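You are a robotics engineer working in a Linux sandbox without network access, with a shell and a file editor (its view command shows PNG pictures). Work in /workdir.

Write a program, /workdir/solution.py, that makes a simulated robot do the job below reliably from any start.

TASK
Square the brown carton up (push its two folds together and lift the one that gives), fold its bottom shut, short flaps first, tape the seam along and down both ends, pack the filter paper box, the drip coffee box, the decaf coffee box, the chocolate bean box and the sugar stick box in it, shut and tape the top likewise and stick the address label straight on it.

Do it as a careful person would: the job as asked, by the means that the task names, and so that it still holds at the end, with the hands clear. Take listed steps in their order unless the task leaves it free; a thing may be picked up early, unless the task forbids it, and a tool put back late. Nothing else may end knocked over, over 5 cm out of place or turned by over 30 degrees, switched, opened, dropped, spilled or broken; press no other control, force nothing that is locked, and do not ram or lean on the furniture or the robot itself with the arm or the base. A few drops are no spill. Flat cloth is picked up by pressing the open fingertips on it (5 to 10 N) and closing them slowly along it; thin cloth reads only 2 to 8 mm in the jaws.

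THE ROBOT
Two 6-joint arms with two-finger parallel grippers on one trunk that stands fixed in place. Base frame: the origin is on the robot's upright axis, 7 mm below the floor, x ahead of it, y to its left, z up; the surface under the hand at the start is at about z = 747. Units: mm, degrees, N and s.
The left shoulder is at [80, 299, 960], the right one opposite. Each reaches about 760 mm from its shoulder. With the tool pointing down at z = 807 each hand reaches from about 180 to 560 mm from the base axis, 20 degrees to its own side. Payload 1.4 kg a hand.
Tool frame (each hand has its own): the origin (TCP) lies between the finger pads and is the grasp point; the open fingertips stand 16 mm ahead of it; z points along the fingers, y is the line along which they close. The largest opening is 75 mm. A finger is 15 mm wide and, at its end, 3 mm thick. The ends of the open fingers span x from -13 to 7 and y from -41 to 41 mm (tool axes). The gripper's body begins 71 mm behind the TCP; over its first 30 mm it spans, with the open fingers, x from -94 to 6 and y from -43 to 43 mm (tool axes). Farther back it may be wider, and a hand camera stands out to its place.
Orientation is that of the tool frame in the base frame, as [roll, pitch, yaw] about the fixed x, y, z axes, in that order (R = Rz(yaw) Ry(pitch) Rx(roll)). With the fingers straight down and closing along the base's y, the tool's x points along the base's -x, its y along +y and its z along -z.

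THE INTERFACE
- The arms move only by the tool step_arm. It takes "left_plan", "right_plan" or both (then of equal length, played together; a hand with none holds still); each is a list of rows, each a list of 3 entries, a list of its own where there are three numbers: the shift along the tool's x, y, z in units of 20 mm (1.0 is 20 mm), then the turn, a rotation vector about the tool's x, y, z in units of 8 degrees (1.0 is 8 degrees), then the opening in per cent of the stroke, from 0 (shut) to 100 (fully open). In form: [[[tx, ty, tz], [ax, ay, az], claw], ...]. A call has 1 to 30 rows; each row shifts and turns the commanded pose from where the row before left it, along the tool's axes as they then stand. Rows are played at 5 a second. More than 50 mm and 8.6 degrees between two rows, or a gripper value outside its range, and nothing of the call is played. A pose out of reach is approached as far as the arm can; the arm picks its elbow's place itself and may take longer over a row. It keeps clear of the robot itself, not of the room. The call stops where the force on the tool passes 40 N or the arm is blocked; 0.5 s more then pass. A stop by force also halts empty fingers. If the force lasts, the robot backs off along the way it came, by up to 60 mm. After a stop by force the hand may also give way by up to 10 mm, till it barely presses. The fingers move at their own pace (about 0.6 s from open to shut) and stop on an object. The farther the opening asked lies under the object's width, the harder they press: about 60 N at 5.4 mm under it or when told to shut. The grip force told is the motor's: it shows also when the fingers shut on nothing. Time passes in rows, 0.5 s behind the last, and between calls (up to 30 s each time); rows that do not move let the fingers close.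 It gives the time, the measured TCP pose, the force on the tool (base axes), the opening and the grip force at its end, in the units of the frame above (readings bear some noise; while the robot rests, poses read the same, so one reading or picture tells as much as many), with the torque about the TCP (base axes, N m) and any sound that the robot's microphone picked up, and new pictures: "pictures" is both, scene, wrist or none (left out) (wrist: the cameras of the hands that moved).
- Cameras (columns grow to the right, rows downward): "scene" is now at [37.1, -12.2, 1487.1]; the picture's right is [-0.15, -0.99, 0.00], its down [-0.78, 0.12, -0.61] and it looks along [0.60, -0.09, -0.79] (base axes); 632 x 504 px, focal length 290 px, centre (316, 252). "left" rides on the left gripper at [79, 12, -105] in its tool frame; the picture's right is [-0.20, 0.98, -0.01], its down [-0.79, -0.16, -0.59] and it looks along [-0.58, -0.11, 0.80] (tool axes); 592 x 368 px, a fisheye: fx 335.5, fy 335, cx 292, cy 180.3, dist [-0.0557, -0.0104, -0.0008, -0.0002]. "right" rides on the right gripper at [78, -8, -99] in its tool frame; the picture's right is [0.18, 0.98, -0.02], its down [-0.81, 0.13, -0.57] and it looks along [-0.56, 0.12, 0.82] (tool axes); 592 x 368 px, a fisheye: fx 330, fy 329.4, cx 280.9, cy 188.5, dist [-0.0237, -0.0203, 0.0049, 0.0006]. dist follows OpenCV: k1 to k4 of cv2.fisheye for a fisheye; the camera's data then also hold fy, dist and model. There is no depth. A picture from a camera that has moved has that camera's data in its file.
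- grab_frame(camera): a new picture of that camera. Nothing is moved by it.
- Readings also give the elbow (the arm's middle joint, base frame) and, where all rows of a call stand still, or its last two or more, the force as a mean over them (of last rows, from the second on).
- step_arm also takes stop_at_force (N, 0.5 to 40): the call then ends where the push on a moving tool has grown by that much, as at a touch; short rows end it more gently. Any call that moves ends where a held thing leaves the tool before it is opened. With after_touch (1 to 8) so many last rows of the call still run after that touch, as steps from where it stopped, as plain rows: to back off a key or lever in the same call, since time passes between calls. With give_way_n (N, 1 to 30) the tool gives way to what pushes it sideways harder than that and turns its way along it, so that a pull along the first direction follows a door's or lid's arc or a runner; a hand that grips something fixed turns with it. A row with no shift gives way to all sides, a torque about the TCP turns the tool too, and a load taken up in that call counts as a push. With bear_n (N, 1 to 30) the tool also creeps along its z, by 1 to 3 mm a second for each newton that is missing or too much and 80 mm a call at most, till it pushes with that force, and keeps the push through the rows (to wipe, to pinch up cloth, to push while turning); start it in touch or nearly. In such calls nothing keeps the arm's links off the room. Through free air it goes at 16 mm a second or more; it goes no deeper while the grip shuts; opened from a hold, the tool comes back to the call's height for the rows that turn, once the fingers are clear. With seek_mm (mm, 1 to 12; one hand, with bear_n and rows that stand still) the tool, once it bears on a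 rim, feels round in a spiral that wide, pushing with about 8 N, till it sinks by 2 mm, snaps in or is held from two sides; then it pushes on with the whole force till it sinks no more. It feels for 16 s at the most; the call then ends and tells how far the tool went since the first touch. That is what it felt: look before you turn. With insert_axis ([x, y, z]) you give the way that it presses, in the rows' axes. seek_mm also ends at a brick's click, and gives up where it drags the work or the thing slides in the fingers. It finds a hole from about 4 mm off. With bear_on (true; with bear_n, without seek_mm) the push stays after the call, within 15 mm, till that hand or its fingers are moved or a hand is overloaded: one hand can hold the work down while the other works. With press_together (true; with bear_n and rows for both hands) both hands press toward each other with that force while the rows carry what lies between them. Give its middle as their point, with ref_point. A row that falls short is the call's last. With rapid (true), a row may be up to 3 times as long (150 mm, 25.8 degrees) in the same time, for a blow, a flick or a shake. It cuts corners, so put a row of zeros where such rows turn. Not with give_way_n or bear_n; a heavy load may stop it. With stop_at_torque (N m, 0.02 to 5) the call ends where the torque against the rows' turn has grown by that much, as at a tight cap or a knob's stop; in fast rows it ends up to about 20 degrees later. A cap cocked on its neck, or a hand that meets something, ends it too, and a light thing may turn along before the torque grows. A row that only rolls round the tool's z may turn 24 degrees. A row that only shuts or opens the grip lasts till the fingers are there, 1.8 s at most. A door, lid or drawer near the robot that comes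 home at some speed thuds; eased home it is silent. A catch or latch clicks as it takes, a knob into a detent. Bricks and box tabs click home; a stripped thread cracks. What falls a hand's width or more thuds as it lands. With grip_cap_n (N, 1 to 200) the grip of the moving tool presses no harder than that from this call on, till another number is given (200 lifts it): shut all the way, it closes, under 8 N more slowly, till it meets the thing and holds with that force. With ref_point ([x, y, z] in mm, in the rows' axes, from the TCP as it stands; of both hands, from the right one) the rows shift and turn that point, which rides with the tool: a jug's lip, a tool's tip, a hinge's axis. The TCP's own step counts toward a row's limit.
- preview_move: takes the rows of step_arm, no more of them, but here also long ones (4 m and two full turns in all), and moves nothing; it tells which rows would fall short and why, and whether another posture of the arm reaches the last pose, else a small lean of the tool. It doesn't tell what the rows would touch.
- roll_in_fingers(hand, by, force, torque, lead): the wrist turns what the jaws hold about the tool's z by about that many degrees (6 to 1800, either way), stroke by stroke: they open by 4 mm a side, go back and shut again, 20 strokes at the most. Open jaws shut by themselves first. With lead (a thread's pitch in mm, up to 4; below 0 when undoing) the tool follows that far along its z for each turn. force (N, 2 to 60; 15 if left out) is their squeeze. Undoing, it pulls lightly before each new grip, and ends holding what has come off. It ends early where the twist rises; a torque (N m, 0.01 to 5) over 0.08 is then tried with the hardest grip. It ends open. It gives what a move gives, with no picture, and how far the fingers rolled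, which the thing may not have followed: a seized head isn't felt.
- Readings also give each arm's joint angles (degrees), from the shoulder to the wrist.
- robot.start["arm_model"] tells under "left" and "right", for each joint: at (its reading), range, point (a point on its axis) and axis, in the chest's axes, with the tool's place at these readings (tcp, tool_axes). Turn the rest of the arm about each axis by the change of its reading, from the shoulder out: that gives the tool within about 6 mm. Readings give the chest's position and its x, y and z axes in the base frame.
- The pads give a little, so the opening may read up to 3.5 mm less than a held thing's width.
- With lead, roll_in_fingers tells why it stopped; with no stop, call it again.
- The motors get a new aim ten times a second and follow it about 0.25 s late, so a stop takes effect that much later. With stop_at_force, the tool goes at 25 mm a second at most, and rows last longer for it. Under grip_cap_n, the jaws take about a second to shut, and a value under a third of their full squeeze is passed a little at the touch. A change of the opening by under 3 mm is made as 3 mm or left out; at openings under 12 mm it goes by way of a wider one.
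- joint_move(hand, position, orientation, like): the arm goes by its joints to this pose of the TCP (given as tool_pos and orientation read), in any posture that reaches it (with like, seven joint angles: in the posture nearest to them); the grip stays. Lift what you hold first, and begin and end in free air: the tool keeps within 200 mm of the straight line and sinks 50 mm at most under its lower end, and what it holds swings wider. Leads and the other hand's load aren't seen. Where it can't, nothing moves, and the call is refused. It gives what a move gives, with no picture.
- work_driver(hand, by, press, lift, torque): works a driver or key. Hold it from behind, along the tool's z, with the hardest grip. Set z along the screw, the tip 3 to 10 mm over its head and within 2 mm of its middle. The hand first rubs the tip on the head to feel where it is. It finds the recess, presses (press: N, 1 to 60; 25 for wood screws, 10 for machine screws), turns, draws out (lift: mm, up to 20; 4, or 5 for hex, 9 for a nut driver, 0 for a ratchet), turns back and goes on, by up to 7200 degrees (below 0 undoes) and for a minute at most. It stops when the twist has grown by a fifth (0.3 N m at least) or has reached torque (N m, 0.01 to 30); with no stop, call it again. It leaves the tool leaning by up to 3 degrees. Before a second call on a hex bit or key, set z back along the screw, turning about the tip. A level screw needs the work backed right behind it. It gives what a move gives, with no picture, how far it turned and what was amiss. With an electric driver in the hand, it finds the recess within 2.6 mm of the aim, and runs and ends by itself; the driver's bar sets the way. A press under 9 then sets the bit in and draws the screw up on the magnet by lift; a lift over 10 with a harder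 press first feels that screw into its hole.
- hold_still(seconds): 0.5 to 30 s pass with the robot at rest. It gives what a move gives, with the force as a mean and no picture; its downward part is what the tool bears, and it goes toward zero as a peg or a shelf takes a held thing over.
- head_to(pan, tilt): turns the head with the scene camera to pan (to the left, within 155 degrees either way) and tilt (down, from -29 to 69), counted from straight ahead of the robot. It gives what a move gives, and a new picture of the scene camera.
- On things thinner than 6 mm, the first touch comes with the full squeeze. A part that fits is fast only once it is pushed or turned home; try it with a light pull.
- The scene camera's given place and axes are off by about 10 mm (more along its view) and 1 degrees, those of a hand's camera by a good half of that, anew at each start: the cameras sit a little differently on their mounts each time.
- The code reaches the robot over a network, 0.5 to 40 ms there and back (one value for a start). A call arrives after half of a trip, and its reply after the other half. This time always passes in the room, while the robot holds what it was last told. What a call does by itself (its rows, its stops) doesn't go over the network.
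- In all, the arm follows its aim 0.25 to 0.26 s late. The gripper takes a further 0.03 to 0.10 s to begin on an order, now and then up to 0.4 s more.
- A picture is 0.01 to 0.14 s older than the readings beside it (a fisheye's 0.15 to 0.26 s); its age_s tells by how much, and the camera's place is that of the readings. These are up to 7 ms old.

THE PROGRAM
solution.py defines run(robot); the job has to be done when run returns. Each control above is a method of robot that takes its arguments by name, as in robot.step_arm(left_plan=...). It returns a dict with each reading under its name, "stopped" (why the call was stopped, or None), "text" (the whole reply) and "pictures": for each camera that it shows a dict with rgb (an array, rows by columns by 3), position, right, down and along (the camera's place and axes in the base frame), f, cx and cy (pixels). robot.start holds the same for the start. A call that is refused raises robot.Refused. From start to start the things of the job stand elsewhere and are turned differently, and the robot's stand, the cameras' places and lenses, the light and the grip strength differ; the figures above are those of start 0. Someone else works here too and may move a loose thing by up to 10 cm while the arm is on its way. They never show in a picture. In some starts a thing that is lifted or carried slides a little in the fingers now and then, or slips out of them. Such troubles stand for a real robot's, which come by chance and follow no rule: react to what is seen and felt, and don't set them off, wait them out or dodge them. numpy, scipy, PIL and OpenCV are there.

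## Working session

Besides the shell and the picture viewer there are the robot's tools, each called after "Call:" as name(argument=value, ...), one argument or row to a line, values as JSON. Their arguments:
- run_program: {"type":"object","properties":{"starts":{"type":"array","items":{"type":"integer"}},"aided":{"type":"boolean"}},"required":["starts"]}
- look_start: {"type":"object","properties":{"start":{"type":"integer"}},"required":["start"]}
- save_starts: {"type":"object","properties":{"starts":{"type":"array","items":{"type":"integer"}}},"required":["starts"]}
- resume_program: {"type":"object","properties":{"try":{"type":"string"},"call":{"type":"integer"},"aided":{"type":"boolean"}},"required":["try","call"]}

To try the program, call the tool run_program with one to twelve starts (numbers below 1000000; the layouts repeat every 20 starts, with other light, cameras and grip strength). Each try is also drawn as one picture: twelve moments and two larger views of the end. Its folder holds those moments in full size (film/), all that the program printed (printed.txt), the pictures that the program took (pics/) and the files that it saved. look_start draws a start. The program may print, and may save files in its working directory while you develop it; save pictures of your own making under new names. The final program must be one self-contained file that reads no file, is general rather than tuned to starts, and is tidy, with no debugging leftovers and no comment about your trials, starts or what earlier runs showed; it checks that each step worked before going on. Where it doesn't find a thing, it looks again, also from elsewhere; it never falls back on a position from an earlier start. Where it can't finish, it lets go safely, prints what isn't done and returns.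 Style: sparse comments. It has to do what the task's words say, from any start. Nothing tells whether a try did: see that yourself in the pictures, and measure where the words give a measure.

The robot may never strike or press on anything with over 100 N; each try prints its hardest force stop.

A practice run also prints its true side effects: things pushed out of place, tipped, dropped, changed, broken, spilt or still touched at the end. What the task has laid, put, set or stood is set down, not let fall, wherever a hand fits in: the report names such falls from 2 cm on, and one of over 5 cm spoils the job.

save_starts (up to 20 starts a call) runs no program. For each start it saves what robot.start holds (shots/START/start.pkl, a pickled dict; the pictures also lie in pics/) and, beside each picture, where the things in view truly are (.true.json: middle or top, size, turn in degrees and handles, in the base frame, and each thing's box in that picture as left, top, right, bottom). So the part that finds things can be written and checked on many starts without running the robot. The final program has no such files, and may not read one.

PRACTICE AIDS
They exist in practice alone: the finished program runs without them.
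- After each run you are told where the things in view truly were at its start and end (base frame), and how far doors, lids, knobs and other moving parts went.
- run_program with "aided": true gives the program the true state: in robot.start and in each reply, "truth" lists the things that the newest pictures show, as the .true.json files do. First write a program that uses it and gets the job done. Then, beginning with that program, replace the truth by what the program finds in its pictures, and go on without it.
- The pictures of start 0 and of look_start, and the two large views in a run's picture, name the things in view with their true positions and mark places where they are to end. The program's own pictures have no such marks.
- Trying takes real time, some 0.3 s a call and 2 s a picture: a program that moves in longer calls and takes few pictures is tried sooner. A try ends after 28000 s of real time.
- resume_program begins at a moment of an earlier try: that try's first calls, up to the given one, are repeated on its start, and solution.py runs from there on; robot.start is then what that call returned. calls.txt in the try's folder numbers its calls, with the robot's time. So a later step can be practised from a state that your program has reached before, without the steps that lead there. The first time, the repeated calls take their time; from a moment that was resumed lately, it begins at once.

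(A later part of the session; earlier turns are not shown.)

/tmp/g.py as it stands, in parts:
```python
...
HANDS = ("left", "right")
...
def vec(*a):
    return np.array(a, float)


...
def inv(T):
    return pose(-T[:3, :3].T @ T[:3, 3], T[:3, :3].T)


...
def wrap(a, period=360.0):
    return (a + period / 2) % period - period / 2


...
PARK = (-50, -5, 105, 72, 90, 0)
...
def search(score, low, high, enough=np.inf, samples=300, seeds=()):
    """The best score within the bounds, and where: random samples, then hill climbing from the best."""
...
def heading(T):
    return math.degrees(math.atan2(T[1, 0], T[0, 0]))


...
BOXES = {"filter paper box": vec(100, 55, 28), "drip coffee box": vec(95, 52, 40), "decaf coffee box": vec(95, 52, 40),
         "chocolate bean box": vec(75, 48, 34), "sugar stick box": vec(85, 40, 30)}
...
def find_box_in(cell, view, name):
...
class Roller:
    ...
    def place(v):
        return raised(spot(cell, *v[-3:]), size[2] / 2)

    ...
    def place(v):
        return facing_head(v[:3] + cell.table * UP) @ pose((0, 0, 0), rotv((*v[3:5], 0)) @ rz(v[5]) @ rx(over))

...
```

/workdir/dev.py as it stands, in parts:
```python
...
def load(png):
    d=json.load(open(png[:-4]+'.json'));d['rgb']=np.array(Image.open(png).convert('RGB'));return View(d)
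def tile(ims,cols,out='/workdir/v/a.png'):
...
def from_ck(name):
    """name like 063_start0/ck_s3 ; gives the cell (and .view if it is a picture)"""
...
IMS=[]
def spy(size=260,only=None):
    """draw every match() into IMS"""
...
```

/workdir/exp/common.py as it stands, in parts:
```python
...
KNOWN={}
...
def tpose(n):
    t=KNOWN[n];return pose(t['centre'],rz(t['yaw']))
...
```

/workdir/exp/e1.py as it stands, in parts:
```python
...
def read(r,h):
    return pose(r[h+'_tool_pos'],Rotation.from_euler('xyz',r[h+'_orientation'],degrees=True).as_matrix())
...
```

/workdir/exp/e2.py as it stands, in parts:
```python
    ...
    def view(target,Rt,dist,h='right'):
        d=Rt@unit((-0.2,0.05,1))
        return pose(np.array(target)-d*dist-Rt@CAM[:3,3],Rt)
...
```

View /workdir/v/a.png

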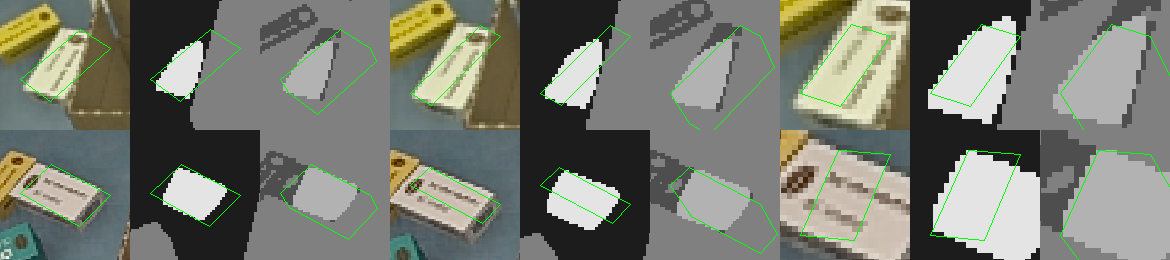

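```bash
cd /workdir && for r in 076 077 078 079 080 081; do echo $r $(ls runs/${r}_*/ck_v*.pkl 2>/dev/null | wc -l); done; cat evc.py | head -30; cat src/move.py src/main.py
```

```text
076 6
077 18
078 1376
079 1433
080 1399
081 1221
# evc.py run [starts]: carton fit errors on recorded views
exec(open('/workdir/dev.py').read());from_ck('');vnote=lambda *a:None
import re,collections
run=sys.argv[1];G=collections.defaultdict(list)
for s in sys.argv[2:]:
    rows=[]
    for l in open(f'runs/{run}_start{s}/log.txt'):
        m=re.match(r'carton@(\d+) (\d) \[ *(\S+) +(\S+)\] (\S+) off.*\[ *(\S+) +(\S+)\] err \[ *(\S+) +(\S+)\] (\S+) ',l)
        if not m: continue
        n,t,x,y,a,f0,f1,dx,dy,da=map(float,m.groups())
        c=from_ck(f'{run}_start{s}/ck_v{int(n)}')
        if c.carton.turns!=t or c.holding['right']: continue
        k=find_carton_in(c,c.view)
        rows.append(((int(t),int(f0>45),int(f1>45)+int(f1>80),int(a<-30)),np.r_[k.place[:2,3]-(x-dx,y-dy),heading(k.place)-(a-da)]))
    med=np.median([e for k,e in rows if k[0]==3 and k[2]!=1 and not k[3]] or [0],axis=0)
    for k,e in rows: G[k].append(e-med)
for k in sorted(G): print(k,len(G[k]),np.mean(G[k],0),np.std(G[k],0))


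BENCH, FOLDING, SEALING = (462, 135, -2), (460, 115, 5), (485, 100, -6)


def spot(cell, x, y, yaw=0):
    return pose((x, y, cell.table), rz(yaw))


def together(cell, stages, **kw):
    return cell.move({h: [stage[h] for stage in stages] for h in HANDS}, **kw)


def carton_path(before, after, steps):
    """Poses of the carton's body on its way, each with the angle that it has rolled over its far lower edge."""
    rolled, way = after.turns - before.turns, []
    A, B = before.place @ pose((rolled * after.height, 0, 0)), after.place @ pose((-rolled * before.height, 0, 0))
    for s in np.linspace(0, 1, steps + 1):
        lift, angle = rolled * np.interp(s, (0, 0.55, 0.75), (8, 10, 14 if after.turns == 1 else 1)), 90 * rolled * s
        edge = blend(A, B, min(1, s + 0.6 * rolled * s)) @ pose((0, 0, lift), ry(angle))
        way.append((edge @ inv(A) @ before.body, angle))
    return [(before.body, 0)] + way + [(after.body, 90 * rolled)]


def fist_on(hand, after, v, K, angle, off=0):
    """A fist on an end wall, level enough not to skid. Set off from each other, the fists keep a loose carton square."""
    s, facing = side(hand), axes(UP, x=np.cross(K[:3, 1], UP))
    x, z, spun = {1: (10 * s, -35, 52), 2: (52, 11, 32), 3: (-8, 39, 40)}[after.turns]
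    spin = v[2] - s * min(angle, spun)
    return tip(apply(K, (x, s * (LONG / 2 + off), z)), facing @ rz(s * v[0]) @ rx(s * v[1]) @ axes((0, -s, 0), x=UP) @ rz(spin))


def fist_plan(cell, hand, before, after):
    fist, solids, path = hand_balls(0), cell.solids("carton"), carton_path(before, after, 3)
    marks = path + [(*path[0], 22), (*path[-1], 22)]

    def score(v):
        wall = Solids([Block(before.body, (400, LONG, 400))]).room(moved(fist_on(hand, after, v, *path[0]), fist[10:]))
        room = [ease(hand, fist_on(hand, after, v, *mark), fist, solids) for mark in marks]
        return min(20, 4 * wall, *room) - abs(v[0] - 20) / 3 - abs(v[1] - 3) / 3

    value, v = search(score, (5, -5, -180), (58, 13, 180), 18, 90)
    note('  fist', hand, round(value), v.round())
    if value < -15:
        raise Trouble("the %s hand cannot get at the carton's end" % hand)
    return v


def move_carton(cell, after):
    """Slides the carton, or gives it a quarter roll, between both fists."""
    before, force = cell.carton, 6 + len(cell.packed)
    pull = 0.3 * len(cell.packed) * unit(after.place[:3, 3] - before.place[:3, 3] + UP / 1000)
    styles, path = {h: fist_plan(cell, h, before, after) for h in HANDS}, carton_path(before, after, 10)

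    def stage(mark, off=0, push=0, pull=0):
        return {h: Goal(fist_on(h, after, styles[h], *mark, off), 0, pull - push * side(h) * mark[0][:3, 1]) for h in HANDS}

    for h in HANDS:
        cell.travel(h, stage(path[0], 22)[h].T, 0)
    confirm_carton(cell)
    cell.settle(*HANDS)
    together(cell, [stage(path[0]), stage(path[0], 0, force)], speed=40, dwell=2)
    together(cell, [stage(mark, 0, force, pull) for mark in path[:-1]], speed=50, dwell=2)
    show(cell, 'moved')
    together(cell, [stage(path[-1], 0, force, -UP)], speed=30, dwell=2)
    together(cell, [stage(path[-1]), stage(path[-1], 22)], speed=40)
    show(cell, '>let go')
    set_carton(cell, after)


def roll_carton(cell, turns):
    """Rolls the carton on, away from the robot, till it has made so many quarter turns."""
    def room(after):
        outline = moved(inv(carton.body), carton.block.balls(50))
        return min(cell.solids("carton", "table").room(moved(K, outline)) for K, _ in carton_path(carton, after, 6)[2:])

    for _ in range(6):
        cell.rest()
        carton = see_carton(cell, (0, -1, 1))
        if carton.turns >= turns:
            break
        places = [spot(cell, *(BENCH if carton.turns else FOLDING)) @ pose((-back, 0, 0)) for back in (0, 30, 60)]
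        move_carton(cell, best_of([carton.at(place, 1) for place in places], room, 12))
    if carton.turns != turns:
        raise Trouble("the carton does not come to stand the right way up")


def to_bench(cell, where=BENCH, good=lambda: False):
    bench, slack = spot(cell, *where), (15, 4, 15) if where == FOLDING else (9, 3, 15)
    for attempt in range(4):
        cell.rest()
        carton = see_carton(cell)
        if attempt == 3 or np.all(np.less((*gap(carton.place, bench), abs(carton.shear)), slack)) or good():
            return
        move_carton(cell, carton.at(bench))


def working_zone(cell):
    return [Block(spot(cell, 475, 80), (650, 460, 200))]


def make_room(cell):
    find_things(cell)
    goal = squaring_spot(cell)
    for _ in range(4):
        swept = [flat_block(blend(cell.flat, goal, s)) for s in (0.25, 0.5, 0.75, 1)]
        swept = [Block(b.T, b.size + (45, 45, 200)) for b in swept] + [Block(goal @ pose((0, 140, 0)), (160, 120, 200))]
        if np.all(np.less(gap(cell.flat, goal), (16, 4))):
            break
        clear_boxes(cell, working_zone(cell) + swept, swept)
        drag_flat(cell, goal)
        cell.rest()
        see_flat(cell)
    clear_boxes(cell, working_zone(cell) + swept)


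def square_carton(cell):
    if cell.carton is None or find_flat_in(cell, cell.look()) is not None:
        cell.carton = None
        make_room(cell)
        square_up(cell)
        cell.rest()
    if abs(see_carton(cell).shear) > 30:
        raise Trouble("the carton does not stay open")


def turn_bottom_up(cell):
    roll_carton(cell, 1)


def turn_top_up(cell):
    roll_carton(cell, 3)
    clear_boxes(cell, working_zone(cell))


def pack_boxes(cell):
    for name in BOXES:
        if name not in cell.packed:
            to_bench(cell, BENCH, lambda: cell.packed and packing_plan(cell, cell.carton, name)[0] > 6)
            pack_box(cell, name)


def tape_seam(cell):
    end = cell.carton.turns // 2
    if cell.carton.flaps[end, 1] < 45:
        (fold_bottom, fold_top)[end](cell)
    if not cell.taped[end]:
        to_bench(cell, (BENCH, SEALING)[end], lambda: steadying_hold(cell, Roller(cell, GUN_GRIPS["left"]), 42))
        take_gun(cell)
        if cell.holding["right"]:
            pass_gun(cell, "right", "left")
        run_tape(cell)
        cell.taped[end] = True
        free_hands(cell)
    cell.taped[end] = seam_is_taped(cell)
    if not cell.taped[end]:
        raise Trouble("the tape does not cover the seam")


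def take_stock(cell, hand):
    """Notes what a hand has lost, and lets go of what it has caught without meaning to."""
    name, width = cell.holding[hand], cell.opening(hand)
    if name == "label" or cell.arms[hand].width > 8 or name and width > 8:
        return
    if name and cell.carton and np.abs(apply(inv(cell.carton.place), cell.at(hand)[:3, 3])[:2]).max() < LONG:
        cell.lost_over_carton = name
    cell.hold(hand)
    cell.grip(hand, min(STROKE, width + 20), grip_cap_n=200)


def free_hands(cell):
    """Puts back whatever the hands hold, and a tape gun that has fallen, and parks them."""
    for hand in HANDS:
        take_stock(cell, hand)
        if cell.holding[hand] in (*BOXES, "fallen gun"):
            put_back(cell, hand)
    cell.rest()
    if cell.gun_out and "gun" not in cell.holding.values():
        see_carton(cell)
        take_gun(cell)
    if cell.holding["left"] == "gun":
        pass_gun(cell, "left", "right")
    if cell.holding["right"] == "gun":
        return_gun(cell)
    cell.rest()


STEPS = [("look the table over", get_ready), ("make room", make_room), ("square the carton", square_carton),
         ("turn its bottom up", turn_bottom_up), ("fold the bottom", fold_bottom), ("tape the bottom", tape_seam),
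         ("turn it top up", turn_top_up), ("pack the boxes", pack_boxes), ("fold the top", fold_top),
         ("tape the top", tape_seam), ("stick the label on", stick_label)]


def persist(cell, step, tries=7):
    done = False
    for attempt in range(tries + 1):
        try:
            if attempt:
                free_hands(cell)
            if not done and attempt < tries:
                step(cell)
                done = True
                free_hands(cell)
            return done
        except Trouble as trouble:
            print("Trouble: %s." % trouble)
            note('TROUBLE', trouble, where())
    return False


def run(robot):
    cell = Cell(robot)
    for i, (_, step) in enumerate(STEPS):
        if not persist(cell, step):
            persist(cell, lambda _: [put_back(cell, h) for h in HANDS if cell.holding[h] == "label"], 2)
            print("Not done: %s." % ", ".join(name for name, _ in STEPS[i:]))
            return
    print("The carton is packed, taped and labelled.")
```

```bash
cd /workdir && cat > mkb.py <<'E'
# collects distinct (scene view, box) cases with hands at rest
exec(open('/workdir/dev.py').read());from_ck('')
out=[]
for d in sorted(glob.glob('runs/07[89]_*')+glob.glob('runs/08?_*')+glob.glob('runs/09?_*')):
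    last={}
    for n in sorted(int(f.split('_v')[1][:-4]) for f in glob.glob(d+'/ck_v*.pkl')):
        KNOWN.clear();c=from_ck(f'{d[5:]}/ck_v{n}')
        if c.view.camera!='scene' or any(c.holding.values()) or not KNOWN or 'feeder' not in c.blocks or 'carton' not in c.blocks: continue
        if max(np.abs(c.view.hands[h][0]-vec(*PARK)).max() for h in HANDS)>12: continue
        if c.carton and (c.carton.turns!=3 or np.linalg.norm(c.carton.place[:2,3]-KNOWN['brown carton']['centre'][:2]-vec(-77,0))>30): continue
        for b in BOXES:
            if b in c.packed or b not in KNOWN: continue
            key=(tuple(np.round(np.array(KNOWN[b]['centre'])/4)),c.carton is None)
            if last.get(b)!=key: last[b]=key;out.append((f'{d[5:]}/ck_v{n}',b))
json.dump(out,open('cal/boxcases.json','w'));print(len(out))
E
cat > evb.py <<'E'
# evb.py [pattern] : box finder against truth on recorded views
exec(open('/workdir/dev.py').read());from_ck('');vnote=lambda *a:None
import multiprocessing,re
def one(a):
    n,b=a;KNOWN.clear();c=from_ck(n);t=KNOWN[b];k=find_box_in(c,c.view,b)
    if k is None: return n,b,None
    D=inv(tpose(b))@k.T
    return n,b,(D[0,3],D[1,3],wrap(heading(D),180),k.size[2]-BOXES[b][2],t['tilt'])
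L=[a for a in json.load(open('cal/boxcases.json')) if re.search(sys.argv[1] if sys.argv[1:] else '',' '.join(a))]
R=multiprocessing.Pool(2).map(one,L,8);G=[]
for n,b,e in R:
    if e is None or abs(e[0])>13 or abs(e[1])>10 or abs(e[2])>10 or (e[3]>0)!=(e[4]>45): print(n,b[:5],e and np.round(e))
    else: G.append(e[:3])
print(len(G),'of',len(R),np.std(G,0))
E
time python3 mkb.py; time python3 evb.py filter
```

```text
667
080_start220/ck_v399 filte None
080_start5/ck_v558 filte [ 16.  26. -82.   0.   0.]
080_start5/ck_v579 filte None
081_start233/ck_v687 filte [ -0.   6. -20.   0.   0.]
081_start262/ck_v416 filte [ 63. -31. -72.  72.   0.]
139 of 144 [2.1 2.1 0.6]
real	0m38.873s
user	0m31.612s
sys	0m3.719s

real	0m31.009s
user	0m59.223s
sys	0m1.541s
```

```bash
cd /workdir && time python3 evb.py 'drip|decaf|choc|sugar'; cat > t.py <<'E'
exec(open('dev.py').read())
spy(130)
for n in sys.argv[2:]:
    c=from_ck(n);name=[b for b in BOXES if b.startswith(sys.argv[1])][0];print(c.felt,np.round(KNOWN[name]['centre']),KNOWN[name]['yaw'],KNOWN[name]['tilt'])
    b=find_box_in(c,c.view,name);b and print(b.T[:3,3],heading(b.T),b.size)
tile(IMS,9)
E
python3 t.py filt 080_start220/ck_v399 080_start5/ck_v558 080_start5/ck_v579
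```

```text
078_start10/ck_v59 decaf [-10.  -2.  -8.  12.   0.]
081_start248/ck_v136 decaf [  1. -10. -15.   0.   0.]
521 of 523 [2.1 2.4 1.2]
{} [641. 110. 751.] 114.0 0
filte 0 0
{} [691. 237. 751.] 47.0 0
   (0, 1, 2) 0.66 0.7
   (0, 2, 1) 0.59 0.56
   (1, 2, 0) -1.0 -0.1
filte 0.6 1
[683.1 266.7 751.9] 144.7961112922186 [100.  55.  28.]
{'filter paper box': 17.6} [687. 229. 751.] 45.0 0
   (0, 1, 2) 0.49 0.6
   (0, 2, 1) 0.64 0.49
   (1, 2, 0) -1.0 -0.27
filte 0 0
real	1m48.430s
user	3m28.092s
sys	0m4.571s
```

View /workdir/v/a.png

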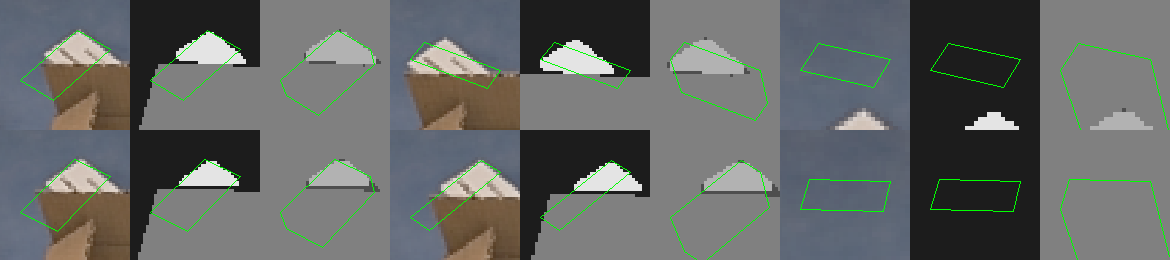

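```bash
cd /workdir && cat src/plan.py | sed -n 1,230p; cat src/cam.py
```

```text
NOTHING = np.zeros((0, 4))


class Block:
    def __init__(self, T, size):
        self.T, self.size = T, np.asarray(size, float)

    def corners(self):
        return apply(self.T, (np.indices((2, 2, 2)).reshape(3, 8).T - 0.5) * self.size)

    def balls(self, step=35):
        grid = np.meshgrid(*[np.linspace(-s / 2, s / 2, 2 + int(s / step)) for s in self.size])
        return np.c_[apply(self.T, np.reshape(grid, (3, -1)).T), np.zeros(grid[0].size)]


class Solids:
    """Blocks and balls to keep clear of."""

    def __init__(self, blocks, balls=NOTHING):
        self.blocks, self.balls = list(blocks), balls
        self.axes = np.hstack([np.zeros((3, 0))] + [b.T[:3, :3] for b in blocks])
        self.middle = np.ravel([b.T[:3, 3] @ b.T[:3, :3] for b in blocks])
        self.half = np.ravel([b.size / 2 for b in blocks])

    def gaps(self, balls):
        near = np.full(len(balls), 1e3)
        if self.blocks:
            d = (np.abs(balls[:, :3] @ self.axes - self.middle) - self.half).reshape(len(balls), -1, 3)
            near = (np.sqrt((np.maximum(d, 0) ** 2).sum(2)) + np.minimum(d.max(2), 0)).min(1)
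        if len(self.balls):
            near = np.minimum(near, (cdist(balls[:, :3], self.balls[:, :3]) - self.balls[:, 3]).min(1))
        return near - balls[:, 3]

    def room(self, balls):
        return self.gaps(balls).min()


FINGER = np.array([[5, -14, 2], [-2, -14, 2], [5, -5, 2.5], [-9, -5, 2.5], [4, 5, 3], [-19, 5, 3], [3, 20, 4],
                   [-14, 20, 4], [-32, 20, 4], [0, 38, 7], [-25, 38, 7], [-50, 40, 7], [-6, 58, 13], [-30, 58, 13],
                   [-58, 58, 13], [-85, 61, 12]], float)
PALM = np.array([[x, y, -79, 11] for x in (-4, -44, -84) for y in (-33, 0, 33)]
                + [[-44, 0, -z, 31] for z in (105, 135, 166)]
                + [[-83, 0, -100, 14], [15, 0, -122, 9], [50, 0, -122, 9], [87, 0, -114, 24]], float)
EYE, PLATE = vec(40, 0, 1485), Block(pose((-60, 0, 880)), (420, 820, 24))
TRUNK = [Block(PLATE.T, PLATE.size + (38, 28, 36)), Block(pose((-20, 0, 1200)), (80, 80, 700)), Block(pose((-60, 0, 700)), (446, 820, 360))]


def moved(T, balls):
    return np.column_stack([apply(T, balls[:, :3]), balls[:, 3]])


def hand_balls(width):
    """Balls that fill a hand, from the fingertips back."""
    x, h, r = np.repeat(FINGER, 2, axis=0).T
    return np.vstack([np.c_[x, np.resize([1, -1], len(x)) * (width / 2 + r), -h, r], PALM])


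def arm_balls(hand, q, tool_balls, whole=False):
    shoulder, elbow, wrist, knuckle, T = chain(hand, q)
    plane = rz(-side(hand) * q[0])
    motor = knuckle + 0.15 * (wrist - knuckle) - np.outer((52, 76), plane @ ry(q[1] + q[2] + q[3])[:, 0])
    fore = wrist + np.outer((0, 0.2, 0.4, 0.6, 0.8), elbow - 60 * plane @ ry(q[1] + q[2])[:, 0] - wrist)
    upper = elbow + np.outer((0, 0.25, 0.5, 0.72, 0.94, 1.15), shoulder - elbow)
    links = np.column_stack([np.vstack([motor, fore, upper]), (34, 34, 38, 35, 35, 44, 48, 50, 44, 44, 46, 46, 46)])
    return np.vstack([moved(T, tool_balls), links if whole else links[:-3]])


def ease(hand, T, tool_balls, solids):
    """How far (mm) a pose is from the joints' limits, from the solids and from the arm's own root."""
    q, margin = solve_arm(hand, T)
    if margin < 0:
        return margin - 100
    balls = arm_balls(hand, q, tool_balls, whole=True)
    return min(3 * margin, solids.room(balls[:-3]), Solids([], balls[-6:]).room(balls[:len(tool_balls)]))


def search(score, low, high, enough=np.inf, samples=300, seeds=()):
    """The best score within the bounds, and where: random samples, then hill climbing from the best."""
    dice = np.random.default_rng(0)
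    low, high = np.array(low, float), np.array(high, float)
    starts = [np.array(s, float) for s in seeds] + list(dice.uniform(low, high, (samples, len(low))))
    found = []
    for best, v in sorted(((score(v), v) for v in starts), key=lambda o: -o[0])[:4]:
        for step in 0.15 * np.geomspace(1, 0.05, 40 * len(low)):
            if best >= enough:
                return best, v
            u = np.clip(v + dice.normal(0, step * (high - low)) * (dice.random(len(low)) < 0.6), low, high)
            value = score(u)
            if value > best:
                best, v = value, u
        found.append((best, v))
    return max(found, key=lambda o: o[0])


def best_of(options, score, enough):
    """The first option that scores enough, else the best one."""
    tried = []
    for option in options:
        tried.append((score(option), option))
        if tried[-1][0] >= enough:
            break
    return max(tried, key=lambda o: o[0])[1]


def route(hand, a, b, tool_balls, solids, margin=25):
    """Joint-space way from a to b that keeps clear; near its ends it may be as tight as they are."""
    ends = [(chain(hand, q)[-1], solids.room(arm_balls(hand, q, tool_balls)) - 2) for q in (a, b)]
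    weights = vec(1.3, 1.3, 1, 0.8, 0.7, 0.6)

    def free(p, q):
        n = 2 + int(np.abs((q - p) * weights).max() / 2.5)
        for s in sorted(np.linspace(0, 1, n), key=lambda s: abs(s - 0.5)):
            T = chain(hand, p + s * (q - p))[-1]
            need = min([margin] + [c + 0.15 * np.dot(gap(T, E), (1, 2)) for E, c in ends])
            balls = arm_balls(hand, p + s * (q - p), tool_balls, whole=True)
            if solids.room(balls[:-3]) < need or Solids([], balls[-6:]).room(balls[:len(tool_balls)]) < 0:
                return False
        return True

    if free(a, b):
        return [b]
    for lift, share in itertools.product((5, 30, 60, 100), (0.5, 0.3, 0.7, 0.1, 0.9)):
        T, places = chain(hand, a + share * (b - a))[-1], np.array([E[:3, 3] for E, _ in ends])
        q, slack = solve_arm(hand, pose((*(1 - share, share) @ places[:, :2], places[:, 2].max() + lift), T[:3, :3]))
        if slack > 3 and free(a, q) and free(q, b):
            return [q, b]
    dice = np.random.default_rng(0)
    low, high = np.maximum(LIMITS[:, 0], (-70, -45, 30, -80, 0, -118)) + 4, LIMITS[:, 1] - 4
    trees = [[[a]], [[b]]]
    for attempt in range(900):
        near, far = trees[attempt % 2], trees[1 - attempt % 2]
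        stem = near[dice.integers(len(near)) if attempt > 20 else 0]
        q = stem[-1] + dice.choice((0.3, 1, 1)) * (dice.uniform(0, 0.5) * (far[0][0] - stem[-1])
                                                   + dice.normal((0, -6, -4, 0, 0, 0), 12))
        if dice.random() < 0.35:
            q = solve_arm(hand, raised(chain(hand, stem[-1])[-1] @ nudge(dice.normal(0, 6, 6)), dice.uniform(10, 150)))[0]
        q = np.clip(q, low, high)
        if not free(stem[-1], q):
            continue
        near.append(stem + [q])
        for twig in sorted(far, key=lambda t: np.linalg.norm((t[-1] - q) * weights))[:2]:
            if free(q, twig[-1]):
                way = (near[-1] + twig[::-1])[::-1 if attempt % 2 else 1]
                short, i = [], 0
                while i < len(way) - 1:
                    i = next(j for j in range(len(way) - 1, i, -1) if j == i + 1 or free(way[i], way[j]))
                    short.append(way[i])
                return short
    if margin > 5:
        return route(hand, a, b, tool_balls, solids, margin / 2.3)
    raise Trouble("the %s arm finds no free way" % hand)


def tip(p, R):
    """The tool pose that has the fingertips at p."""
    return pose(p, R) @ pose((0, 0, -16))


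def raised(T, z):
    return pose((0, 0, z)) @ T


def slant(bearing, tilt, spin):
    """Tool axes: fingers down, the camera turned by spin from the robot's side, then tipped toward a bearing."""
    return rz(bearing) @ ry(-tilt) @ rz(spin - bearing) @ DOWN


def heading(T):
    return math.degrees(math.atan2(T[1, 0], T[0, 0]))


class Cell(Rig):
    """The robot among the things that it knows of."""

    def __init__(self, robot):
        super().__init__(robot)
        self.table, self.edges = None, None
        self.blocks = {"trunk": TRUNK}
        self.held = {h: NOTHING for h in HANDS}
        self.holding = {h: None for h in HANDS}
        self.flat = self.carton = self.card_light = self.gun_home = self.label = None
        self.gun_grip = self.label_grip = self.taken_at = self.doubted = self.lost_over_carton = None
        self.felt = {}
        self.packed, self.taped, self.loosened, self.label_laid, self.gun_out = [], [False, False], False, False, False

    def solids(self, *skip, beside=None):
        blocks = [b for name, group in self.blocks.items() if name not in skip for b in group]
        if beside is None:
            return Solids(blocks)
        h = other(beside)
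        balls = arm_balls(h, solve_arm(h, self.at(h))[0], self.tool_balls(h), whole=True)
        told = moved(FOOTING[beside], self.told_balls(h, Goal(self.aim(h), push=self.arms[h].push[:3])))
        return Solids(blocks, np.vstack([balls + (0, 0, 0, 8), told + (0, 0, 0, 15)]))

    def told_balls(self, hand, goal):
        """Where the robot's own guard against collisions takes the arm to be."""
        return moved(inv(FOOTING[hand]), arm_balls(hand, self.arms[hand].strained(goal), PALM, whole=True))

    def apart(self, stage, balls=PALM):
        """The room between the two arms at these goals."""
        left, right = (arm_balls(h, solve_arm(h, stage[h].T)[0], balls, whole=True) for h in HANDS)
        told = [self.told_balls(h, stage[h]) for h in HANDS]
        return min(1.5 * Solids([], left).room(right), Solids([], told[0]).room(told[1]) - 25)

    def inland(self, points):
        """How far these points lie inside the table's edges."""
        return -(points[..., :2] @ self.edges[:, :2].T + self.edges[:, 2]).max(-1)

    def tool_balls(self, hand, width=0):
        return np.vstack([hand_balls(max(self.opening(hand), width)), self.held[hand]])

    def hold(self, hand, name=None, balls=NOTHING, weight=0.0, middle=(0, 0, 0)):
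        self.holding[hand], self.held[hand], self.arms[hand].load = name, balls, (weight, np.array(middle, float))

    def travel(self, hand, T, width=None, speed=200, **kw):
        self.arms[hand].motor_angles(T)
        way = route(hand, solve_arm(hand, self.aim(hand))[0], solve_arm(hand, T)[0], self.tool_balls(hand, width or 0),
                    self.solids(beside=hand))
        return self.move({hand: [Goal(chain(hand, q)[-1], width) for q in way]}, joints=True, speed=speed, **kw)

    def rest(self, *hands):
        for h in hands or HANDS:
            T = chain(h, vec(*PARK))[-1]
            if not self.holding[h] and gap(T, self.aim(h))[0] > 15:
                self.travel(h, T)
                if gap(self.at(h), T)[0] > 9:
                    note('  RESYNC', h, gap(self.at(h), T))
                    self.resync(h)


class View:
    def __init__(self, pic):
        self.rgb = np.ascontiguousarray(pic["rgb"])
        M = np.column_stack([pic["right"], pic["down"], pic["along"]]).astype(float)
        u, _, vt = np.linalg.svd(M)
        self.T = pose(pic["position"], u @ vt)
        self.f = vec(pic["f"], pic.get("fy", pic["f"]))
        self.c = vec(pic["cx"], pic["cy"]) - 0.5
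        self.k = np.array(pic["dist"], float) if "dist" in pic else None

    def bent(self, t):
        k, s = self.k, t * t
        return t * (1 + s * (k[0] + s * (k[1] + s * (k[2] + s * k[3]))))

    def project(self, P):
        Q = apply(inv(self.T), P)
        if self.k is None:
            return Q[..., :2] / np.maximum(Q[..., 2:], 1e-3) * self.f + self.c
        r = np.maximum(np.linalg.norm(Q[..., :2], axis=-1, keepdims=True), 1e-9)
        return Q[..., :2] / r * self.bent(np.minimum(np.arctan2(r, Q[..., 2:]), 1.35)) * self.f + self.c

    def rays(self, px):
        u = (np.asarray(px, float) - self.c) / self.f
        r = np.maximum(np.linalg.norm(u, axis=-1, keepdims=True), 1e-9)
        if self.k is None:
            t = np.arctan(r)
        else:
            table = np.linspace(0, 1.35, 400)
            t = np.interp(r, np.maximum.accumulate(self.bent(table)), table)
        return np.concatenate([u / r * np.sin(t), np.cos(t)], -1) @ self.T[:3, :3].T

    def on_plane(self, px, point, normal=UP):
        d, o = self.rays(px), self.T[:3, 3]
        return o + d * (np.dot(np.asarray(point, float) - o, normal) / (d @ normal))[..., None]

    def sample(self, P, image=None):
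        uv = self.project(P).astype(np.float32)
        return cv2.remap(self.rgb if image is None else image, uv[..., 0], uv[..., 1], cv2.INTER_LINEAR)

    def cover(self, parts, grow=0):
        """The pixels that these convex parts cover."""
        mask = np.zeros(self.rgb.shape[:2], np.uint8)
        for part in parts:
            cv2.fillConvexPoly(mask, cv2.convexHull(np.clip(8 * self.project(part), -1e5, 1e5).astype(np.int32)), 1, shift=3)
        return cv2.dilate(mask, np.ones((2 * grow + 1,) * 2, np.uint8)) > 0


def opened(mask, size):
    return cv2.morphologyEx(mask.astype(np.uint8), cv2.MORPH_OPEN, np.ones((size, size), np.uint8))
```

```bash
cd /workdir && cat src/tape.py; grep -n -A28 '^def gun_blocks\|^GUN_PLATE' src/things.py | cut -d- -f2- | cut -d: -f2- | head -70
```

```text
GUN_GRIPS = {"right": pose((-47, -18, 0), ry(-15) @ DOWN), "left": pose((-74, -18, 0), ry(-7))}
STEADY = 14.0
MEETING = pose((335, -12, 1190), rz(1) @ ry(14) @ rx(81))


def hold_gun(cell, hand, grip, name="gun"):
    cell.gun_grip = grip
    cell.hold(hand, name, moved(inv(grip), GUN_BALLS), GUN_WEIGHT, apply(inv(grip), GUN_MIDDLE))


def grip_gun(cell, hand, grip):
    cell.settle(hand)
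    cell.grip(hand, 0, grip_cap_n=200)
    cell.dry_width = 22 + 7 * abs(grip[2, 1])
    if abs(cell.opening(hand) - 22 - 7 * abs(grip[2, 1])) > 5:
        note('opening', cell.opening(hand))
        cell.grip(hand, 50)
        raise Trouble("the %s hand missed the tape gun's handle" % hand)


def drawn_back(T, by):
    return raised(T, by) if T[2, 2] < -0.8 else T @ pose((0, 0, -by))


def about_handle(angle):
    return pose((0, -18, 0), rx(angle)) @ pose((0, 18, 0))


def gun_ease(cell, hand, G, grip, cant=0):
    """A hand that leans to the side by cant tips the gun so far as it shuts on the handle."""
    balls, solids, T = hand_balls(45), cell.solids("gun", "table"), G @ about_handle(cant) @ grip
    near = min(Solids(cell.blocks["table"]).room(moved(T, balls)), Solids(gun_blocks(G)[1:]).room(moved(T, balls)) + 7)
    return min(15, ease(hand, T, balls, solids), ease(hand, drawn_back(T, 70), balls, solids), 10 + 3 * near) - abs(cant) / 5


def pick_gun(cell, hand, G, grip, cant, name="gun"):
    cell.travel(hand, drawn_back(G @ about_handle(cant) @ grip, 70), 45 + 10 * abs(grip[2, 1]), dwell=1)
    found = (find_gun_in if G[2, 2] > 0.9 else find_fallen_gun_in)(cell, cell.look(hand), G)
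    confirm(cell, "tape gun", G, alike(G, found))
    note('  gun hover', found is not None and (inv(G) @ found)[:3, 3].round())
    T = cell.taken_at = (found if alike(G, found) else G) @ about_handle(cant) @ grip
    cell.move({hand: [drawn_back(T, 45), T]}, speed=60)
    grip_gun(cell, hand, grip)
    hold_gun(cell, hand, grip, name)
    cell.gun_out = True
    del cell.blocks["gun"]
    cell.go(hand, best_of([raised(T, z) for z in (100, 70, 40)], lambda A: solve_arm(hand, A)[1], 1), speed=60)


def shift_gun(cell, G):
    """Takes a fallen gun by the upper side of its handle, and lays it flat where a hand can take it in its usual way."""
    upper, others, plans = max((rx(a) for a in range(0, 360, 90)), key=lambda R: G[2, :3] @ R[:, 2]), cell.solids("gun", "table"), []
    outline = np.vstack([b.balls(70) for b in gun_blocks(np.eye(4))])
    low, high = (-110, -65, -1, -32, -35, 260, -450, -200), (-47, 65, 1, 32, 35, 640, 500, 200)

    def grip(v):
        return pose((v[0], -18, 0), upper @ ry(v[1]) @ rz(180 * (v[2] > 0)) @ DOWN)

    def laid(v, flat):
        L = spot(cell, *v[5:]) @ flat @ about_handle(v[4])
        return raised(L, cell.table - moved(L, outline)[:, 2].min())

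    for hand, (taker, flat) in itertools.product(HANDS, zip(("right", "left"), GUN_RESTS)):
        def taking(v):
            return gun_ease(cell, hand, G, grip(v), v[3]) + (v[0] + 47) / 8

        def score(v):
            L, later = laid(v, flat), gun_ease(cell, taker, spot(cell, *v[5:]) @ flat, GUN_GRIPS[taker])
            room = min(others.room(moved(L, outline)) - 20, cell.inland(L[:3, 3]) - 70, 10 - abs(v[4]) / 8)
            return min(room, taking(v), *(gun_ease(cell, hand, raised(L, z), grip(v)) for z in (0, 50))) + (later + taking(v)) / 20

        value, first = search(taking, low[:4], high[:4], 14, 100)
        if value > -5 and upper[:, 2] @ flat[2, :3] > -0.5:
            cant = 20 * np.cross(upper[:, 2], flat[2, :3])[0]
            places = itertools.product((340, 420, 500, 580), range(-350, 400, 100), range(-180, 180, 30))
            value, v = search(score, low, high, 11, 100, [(*first, cant, *place) for place in places])
            note('  gun plan', hand, taker, round(value), v.round())
            plans.append((value, hand, laid(v, flat), v))
    value, hand, L, v = max(plans, key=lambda plan: plan[0], default=[-99] * 4)
    if value < -12:
        raise Trouble("the tape gun lies where no hand can take it")
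    pick_gun(cell, hand, G, grip(v), v[3], "fallen gun")
    set_gun_down(cell, hand, L, 50, 62)


def take_gun(cell):
    """Gets the gun into one of the hands, in that hand's usual way."""
    for _ in range(4):
        cell.rest()
        G = see_gun(cell)
        value, hand, cant = max((gun_ease(cell, h, G, GUN_GRIPS[h], a), h, a) for h in HANDS for a in (0, -10, 10, -20, 20))
        note('  gun', G[:3, 3].round(), round(heading(G)), G[2, :3].round(1), hand, round(value), cant)
        if value > -8:
            return pick_gun(cell, hand, G, GUN_GRIPS[hand], cant)
        shift_gun(cell, G)
    raise Trouble("the tape gun does not come to lie well")


def pass_gun(cell, giver, taker):
    cell.travel(giver, MEETING @ cell.gun_grip, speed=120)
    cell.settle(giver)
    cell.travel(taker, MEETING @ GUN_GRIPS[taker] @ pose((0, 0, -75)), 45)
    G = see_held_gun(cell, giver)
    cell.go(taker, G @ GUN_GRIPS[taker] @ pose((0, 0, -45)), speed=100)
    cell.go(taker, G @ GUN_GRIPS[taker], speed=40)
    grip_gun(cell, taker, GUN_GRIPS[taker])
    cell.hold(giver)
    hold_gun(cell, taker, GUN_GRIPS[taker])
    cell.move({h: cell.aim(h) for h in HANDS}, dwell=1)
    cell.grip(giver, 45)
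    cell.go(giver, pose(-70 * side(giver) * G[:3, 2]) @ cell.aim(giver), speed=60)
    hold_gun(cell, taker, inv(see_held_gun(cell, taker)) @ cell.at(taker))
    cell.rest(giver)


def set_gun_down(cell, hand, G, height, width):
    T = G @ cell.gun_grip
    cell.travel(hand, raised(T, height), speed=120)
    cell.go(hand, raised(T, 12), speed=60)
    cell.settle(hand)
    cell.move({hand: [T, Goal(T, push=-5 * UP, at=cell.arms[hand].load[1])]}, speed=30, dwell=2)
    cell.hold(hand)
    cell.go(hand, T)
    cell.grip(hand, width)
    cell.blocks["gun"] = gun_blocks(G)
    cell.go(hand, drawn_back(T, 70), speed=80)


def return_gun(cell):
    homes = [cell.gun_home @ pose((x, 0, 0)) for x in (0, 10, 20, 30)]
    set_gun_down(cell, "right", best_of(homes, lambda G: ease("right", G @ cell.gun_grip, PALM, Solids(TRUNK)), 12), 90, 45)
    cell.gun_out = False


class Roller:
    """Leads the tape gun's roller over the carton; s runs along the seam from its middle, z up from the lid."""

    def __init__(self, cell, grip):
        self.cell, self.grip, self.seam = cell, grip, cell.carton.rim @ pose((0, 0, 0), rz(-90))
        self.nose = apply(inv(grip), ROLLER)
        self.drag, self.found, self.lag = np.zeros(3), np.zeros(3), 0.0

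    def tool(self, s, z, lean):
        return self.seam @ pose((s, 0, z), ry(lean) @ axes((0, 1, 0), x=-UP)) @ pose(-ROLLER) @ self.grip

    def goal(self, s, z, lean, push):
        return Goal(self.tool(s, z, lean), push=self.seam[:3, :3] @ push, at=self.nose)

    def lead(self, s, z, lean, press=(0, 0, 0), within=4):
        """Presses as asked, wherever the board proves to be; the other ways it adds pull till the roller is there."""
        free, T = np.equal(press, 0), self.tool(s, z, lean)
        self.drag[self.drag * press < 0], self.found[free] = 0, 0
        J = jacobian("left", solve_arm("left", T)[0])
        J = self.seam[:3, :3].T @ (J[:3] + np.cross(J[3:].T, T[:3, :3] @ self.nose / 1000).T)
        give, ways = np.linalg.eigh((1000 * J / np.degrees(STIFFNESS) @ J.T)[np.ix_(free, free)])
        for _ in range(6):
            aim = vec(s, 0, z) + self.found
            self.drag[~free], self.drag[free] = np.clip(self.drag[~free], -2, 2), ways @ np.clip(self.drag[free] @ ways, -4, 4)
            self.cell.move({"left": self.goal(aim[0], aim[2], lean, press + self.drag)}, speed=40, dwell=1)
            error = aim - apply(inv(self.seam) @ self.cell.at("left"), self.nose)
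            note('>', round(s), round(z), *-error.round().astype(int), 'd', *self.drag.round(1), 'f', round(self.found.sum()), 'p', round(np.sum(press), 1), 'r', self.cell.heard.count('rip'))
            self.found[~free] -= error[~free]
            if np.abs(self.found).max() > 24:
                break
            if np.abs(error[free]).max() >= within:
                self.drag[free] += ways @ np.clip(0.8 * error[free] @ ways / (give + 1.5), -1.2, 1.2)
            elif np.abs(error[~free]).sum() < 3:
                return
        if np.abs(error).max() > within + 8 or np.abs(self.found).max() > 24:
            raise Trouble("the tape gun's roller has lost its way on the carton")

    def lay(self, stops, toward, forces, rips):
        """Rolls along these stops, harder each time till the tape has been heard to run without a break."""
        heard, stops = self.cell.heard, np.array(stops, float)
        rips += heard.count("rip")
        for force in forces:
            snaps = heard.count("snap")
            for stop in stops:
                self.lead(*stop, force * vec(*toward), 6 if abs(stop[0]) > 80 else 10)
            if heard.count("rip") >= rips and heard.count("snap") == snaps:
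                return
            stops[0, :2] += 4 * unit(stops[0, :2] - stops[1, :2])
        raise Trouble("the tape does not take on the carton")


def steadying_hold(cell, roller, least):
    """The gun's lean at the last wall, and where the right fingertips can bear on the lid across the left arm."""
    end, balls, options = LONG / 2 + ROLLER_RADIUS, np.vstack([hand_balls(22), moved(inv(roller.grip), GUN_BALLS)]), []
    for lean in range(60, 96, 5):
        goals = [roller.goal(end + ds, z, lean, (f, 0, 0))
                 for ds, z, f in ((-21, 14, 0), (5, 14, 0), (0, -14, -5), (3, -48, -5))]
        value = min(ease("left", g.T, balls, cell.solids("carton", "gun")) for g in goals)
        if value > 8:
            real = [arm_balls("left", solve_arm("left", g.T)[0], balls[24:], whole=True) for g in goals]
            told = [cell.told_balls("left", g) for g in goals]
            options.append((lean, 3 * value, Solids([], np.vstack(real)), Solids([], np.vstack(told))))
    if not options:
        return None
    rim, fist = cell.carton.rim, hand_balls(0)
    lid = Solids([Block(raised(rim, -50), (WIDE, LONG, 100))])

    def plan(v):
        return options[min(int(v[0]), len(options) - 1)], rim @ tip((v[1], v[2], 0), slant(*v[3:]))

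    def score(v):
        (_, value, real, told), T = plan(v)
        q, margin = solve_arm("right", T)
        if margin < 0:
            return margin - 100
        return min(value, 10 * margin, 10 * lid.room(moved(T, fist[16:])),
                   real.room(arm_balls("right", q, fist, whole=True)) + 15,
                   *(told.room(cell.told_balls("right", Goal(T, push=-f * UP))) for f in (0, STEADY)))

    seeds = [(i + 0.5, -28, -28, 45, tilt, 15) for i in range(len(options)) for tilt in (25, 32, 40)]
    value, v = search(score, (0, -60, -80, -40, 0, -180), (len(options), 60, 90, 140, 70, 180), 50, 1200, seeds)
    note('steady', round(value), plan(v)[0][0], v)
    return (plan(v)[0][0], plan(v)[1]) if value > least else None


def hold_lid(cell, y, z, width, force=0):
    return Goal(cell.carton.rim @ tip((6, y, z), rz(-11) @ ry(-2) @ axes(rx(50) @ -UP, x=(0, -1, 0))), width, -force * UP)


def start_tape(cell, roller):
    """Lays the tape up the first wall and onto the lid, while the right hand holds the flaps shut."""
    end, top = LONG / 2 + ROLLER_RADIUS, ROLLER_RADIUS
    cell.travel("left", roller.tool(-end - 35, -48, 5), speed=120)
    cell.travel("right", hold_lid(cell, -40, 70, 70).T, 70)
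    confirm_carton(cell)
    cell.move({"right": [hold_lid(cell, -40, *a) for a in ((40, 70), (25, 62, 8), (15, 55, 11), (3, 48, 18))]},
              speed=30, dwell=3)
    show(cell, 'held')
    shut = gap(cell.at("right"), cell.aim("right"))[0] < 24
    cell.carton.flaps[cell.carton.turns // 2] = (90, 90) if shut else (60, 25)
    set_carton(cell, cell.carton)
    cell.heard.clear()
    try:
        if not shut:
            raise Trouble("the long flaps do not go down under the hand")
        roller.lead(-end - 8, -48, 5)
        roller.lay([(-end, z, 5) for z in (-48, -30, -14)], (1, 0, 0), (4.5, 5.5, 6.5), 2)
        roller.lag = 0.6 * roller.found[0]
        roller.lead(-end - 2, -5, 8, within=10)
        roller.lead(-end - 1, top + 8, 12, within=6)
        roller.lead(roller.lag - 88, top + 8, 16, within=14)
        roller.lay([(s, top, 16) for s in (roller.lag - 98, -72, -50)], -UP, (7.5, 10, 12), 2)
    except Trouble:
        z = apply(inv(roller.seam) @ cell.aim("left"), roller.nose)[2]
        cell.move({"left": [cell.aim("left"), roller.tool(-end - 30, z + 20, 10), roller.tool(-end - 100, z + 60, 10)]}, speed=60)
        raise
    finally:
        cell.move({"right": [hold_lid(cell, y, z, 48) for y, z in ((-40, 3), (-50, 15), (-110, 45))]}, speed=50)
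    cell.rest("right")


def run_tape(cell):
    roller, end, top = Roller(cell, cell.gun_grip), LONG / 2 + ROLLER_RADIUS, ROLLER_RADIUS
    hold = steadying_hold(cell, roller, 28)
    if hold is None:
        raise Trouble("the arms cannot tape the carton where it stands")
    lean, steady = hold
    start_tape(cell, roller)
    roller.lay([(s, top, angle) for s, angle in ((-45, 20), (-15, 26), (20, 32))], -UP, (7.5, 10, 12), 2)
    roller.lay([(s, top, 36) for s in (35, 70, 101 + roller.lag)], -UP, (7.5, 10, 12), 2)
    roller.lead(97, top + 8, 40, within=10)
    roller.lead(102, top + 8, lean, within=8)
    cell.travel("right", raised(steady, 20), 0, speed=120)
    cell.move({"right": [steady, Goal(steady, push=-STEADY * UP)]}, speed=30, dwell=2)
    roller.lead(end + 7, top + 4, lean, within=6)
    roller.lead(end + 7, -11 - roller.lag / 2, lean, within=4)
    roller.lay([(end, z, lean) for z in (-12 - roller.lag / 2, -33, -52)], (-1, 0, 0), (4.5, 5.5, 7), 2)
    note(len(cell.heard)); show(cell, 'wall')
    roller.lead(end + 6, -45, lean, within=8)
    cell.move({"right": [steady, raised(steady, 20)]}, speed=50)
    cell.rest("right")
    cell.move({"left": [roller.tool(end + 30, -40, 45), roller.tool(end + 60, -35, 10), roller.tool(end + 110, 0, 10)]},
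              speed=60)


def seam_is_taped(cell):
    """Tape is much deeper in colour than the board beside it."""
    rim, view = see_carton(cell).rim, cell.look()
    at = view.project(apply(rim, np.array([[(x, y, 0) for y in range(-96, 97, 6)] for x in (0, -50, 50)])))
    depth = cv2.remap(np.abs(chroma(view)[0] - view.white[0]).astype(np.float32), at.astype(np.float32), None, cv2.INTER_LINEAR)
    return np.mean(depth[0] > 1.7 * np.median(depth[1:])) > 0.95
28] for x, y in ((-42, 23), (70, 23), (146, -50), (138, -56), (-41, -34))], float)
 hub up, plate up, and three ways on edge.
GUN_RESTS = [pose((0, 0, z), ry(pitch) @ rx(roll))
             for z, pitch, roll in ((29, 0, 0), (29, 0, 180), (86, 48, -90), (52, -23, -90), (41, -5, 90))]


def gun_blocks(G):
    parts = ((-90, -18, -5), (135, 24, 40)), ((31, 8, 0), (112, 112, 58)), ((115, -35, 0), (80, 50, 58))
    return [Block(G @ pose(middle), size) for middle, size in parts]


 vec(100, 55, 28), "drip coffee box": vec(95, 52, 40), "decaf coffee box": vec(95, 52, 40),
 vec(75, 48, 34), "sugar stick box": vec(85, 40, 30)}
LABEL, FEEDER = vec(100, 76, 0), vec(118, 120, 75)
RING = np.array([[math.cos(a), math.sin(a), 0] for a in np.linspace(0, 2 * math.pi, 24, endpoint=False)])



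    """The red handle, the red face of the hub that shows in this view, and the roll."""
3, 3])[2])
    roll = np.vstack([55 * RING + (32, 11, z) for z in (-25, 25)])
    return [Block(G @ pose((-88, -18, 0)), (129, 18.5, 27)).corners(), apply(G, 35.5 * RING + (32, 11, face)), apply(G, roll)]



3, 3])[2] < -30)



    return Block(flat @ pose((0, -75, 5)), (253, 372, 10))



    return Block(foot @ pose((0, 0, 0), ry(28)) @ pose((2, 0, 148)), (4, 420, 297))
```

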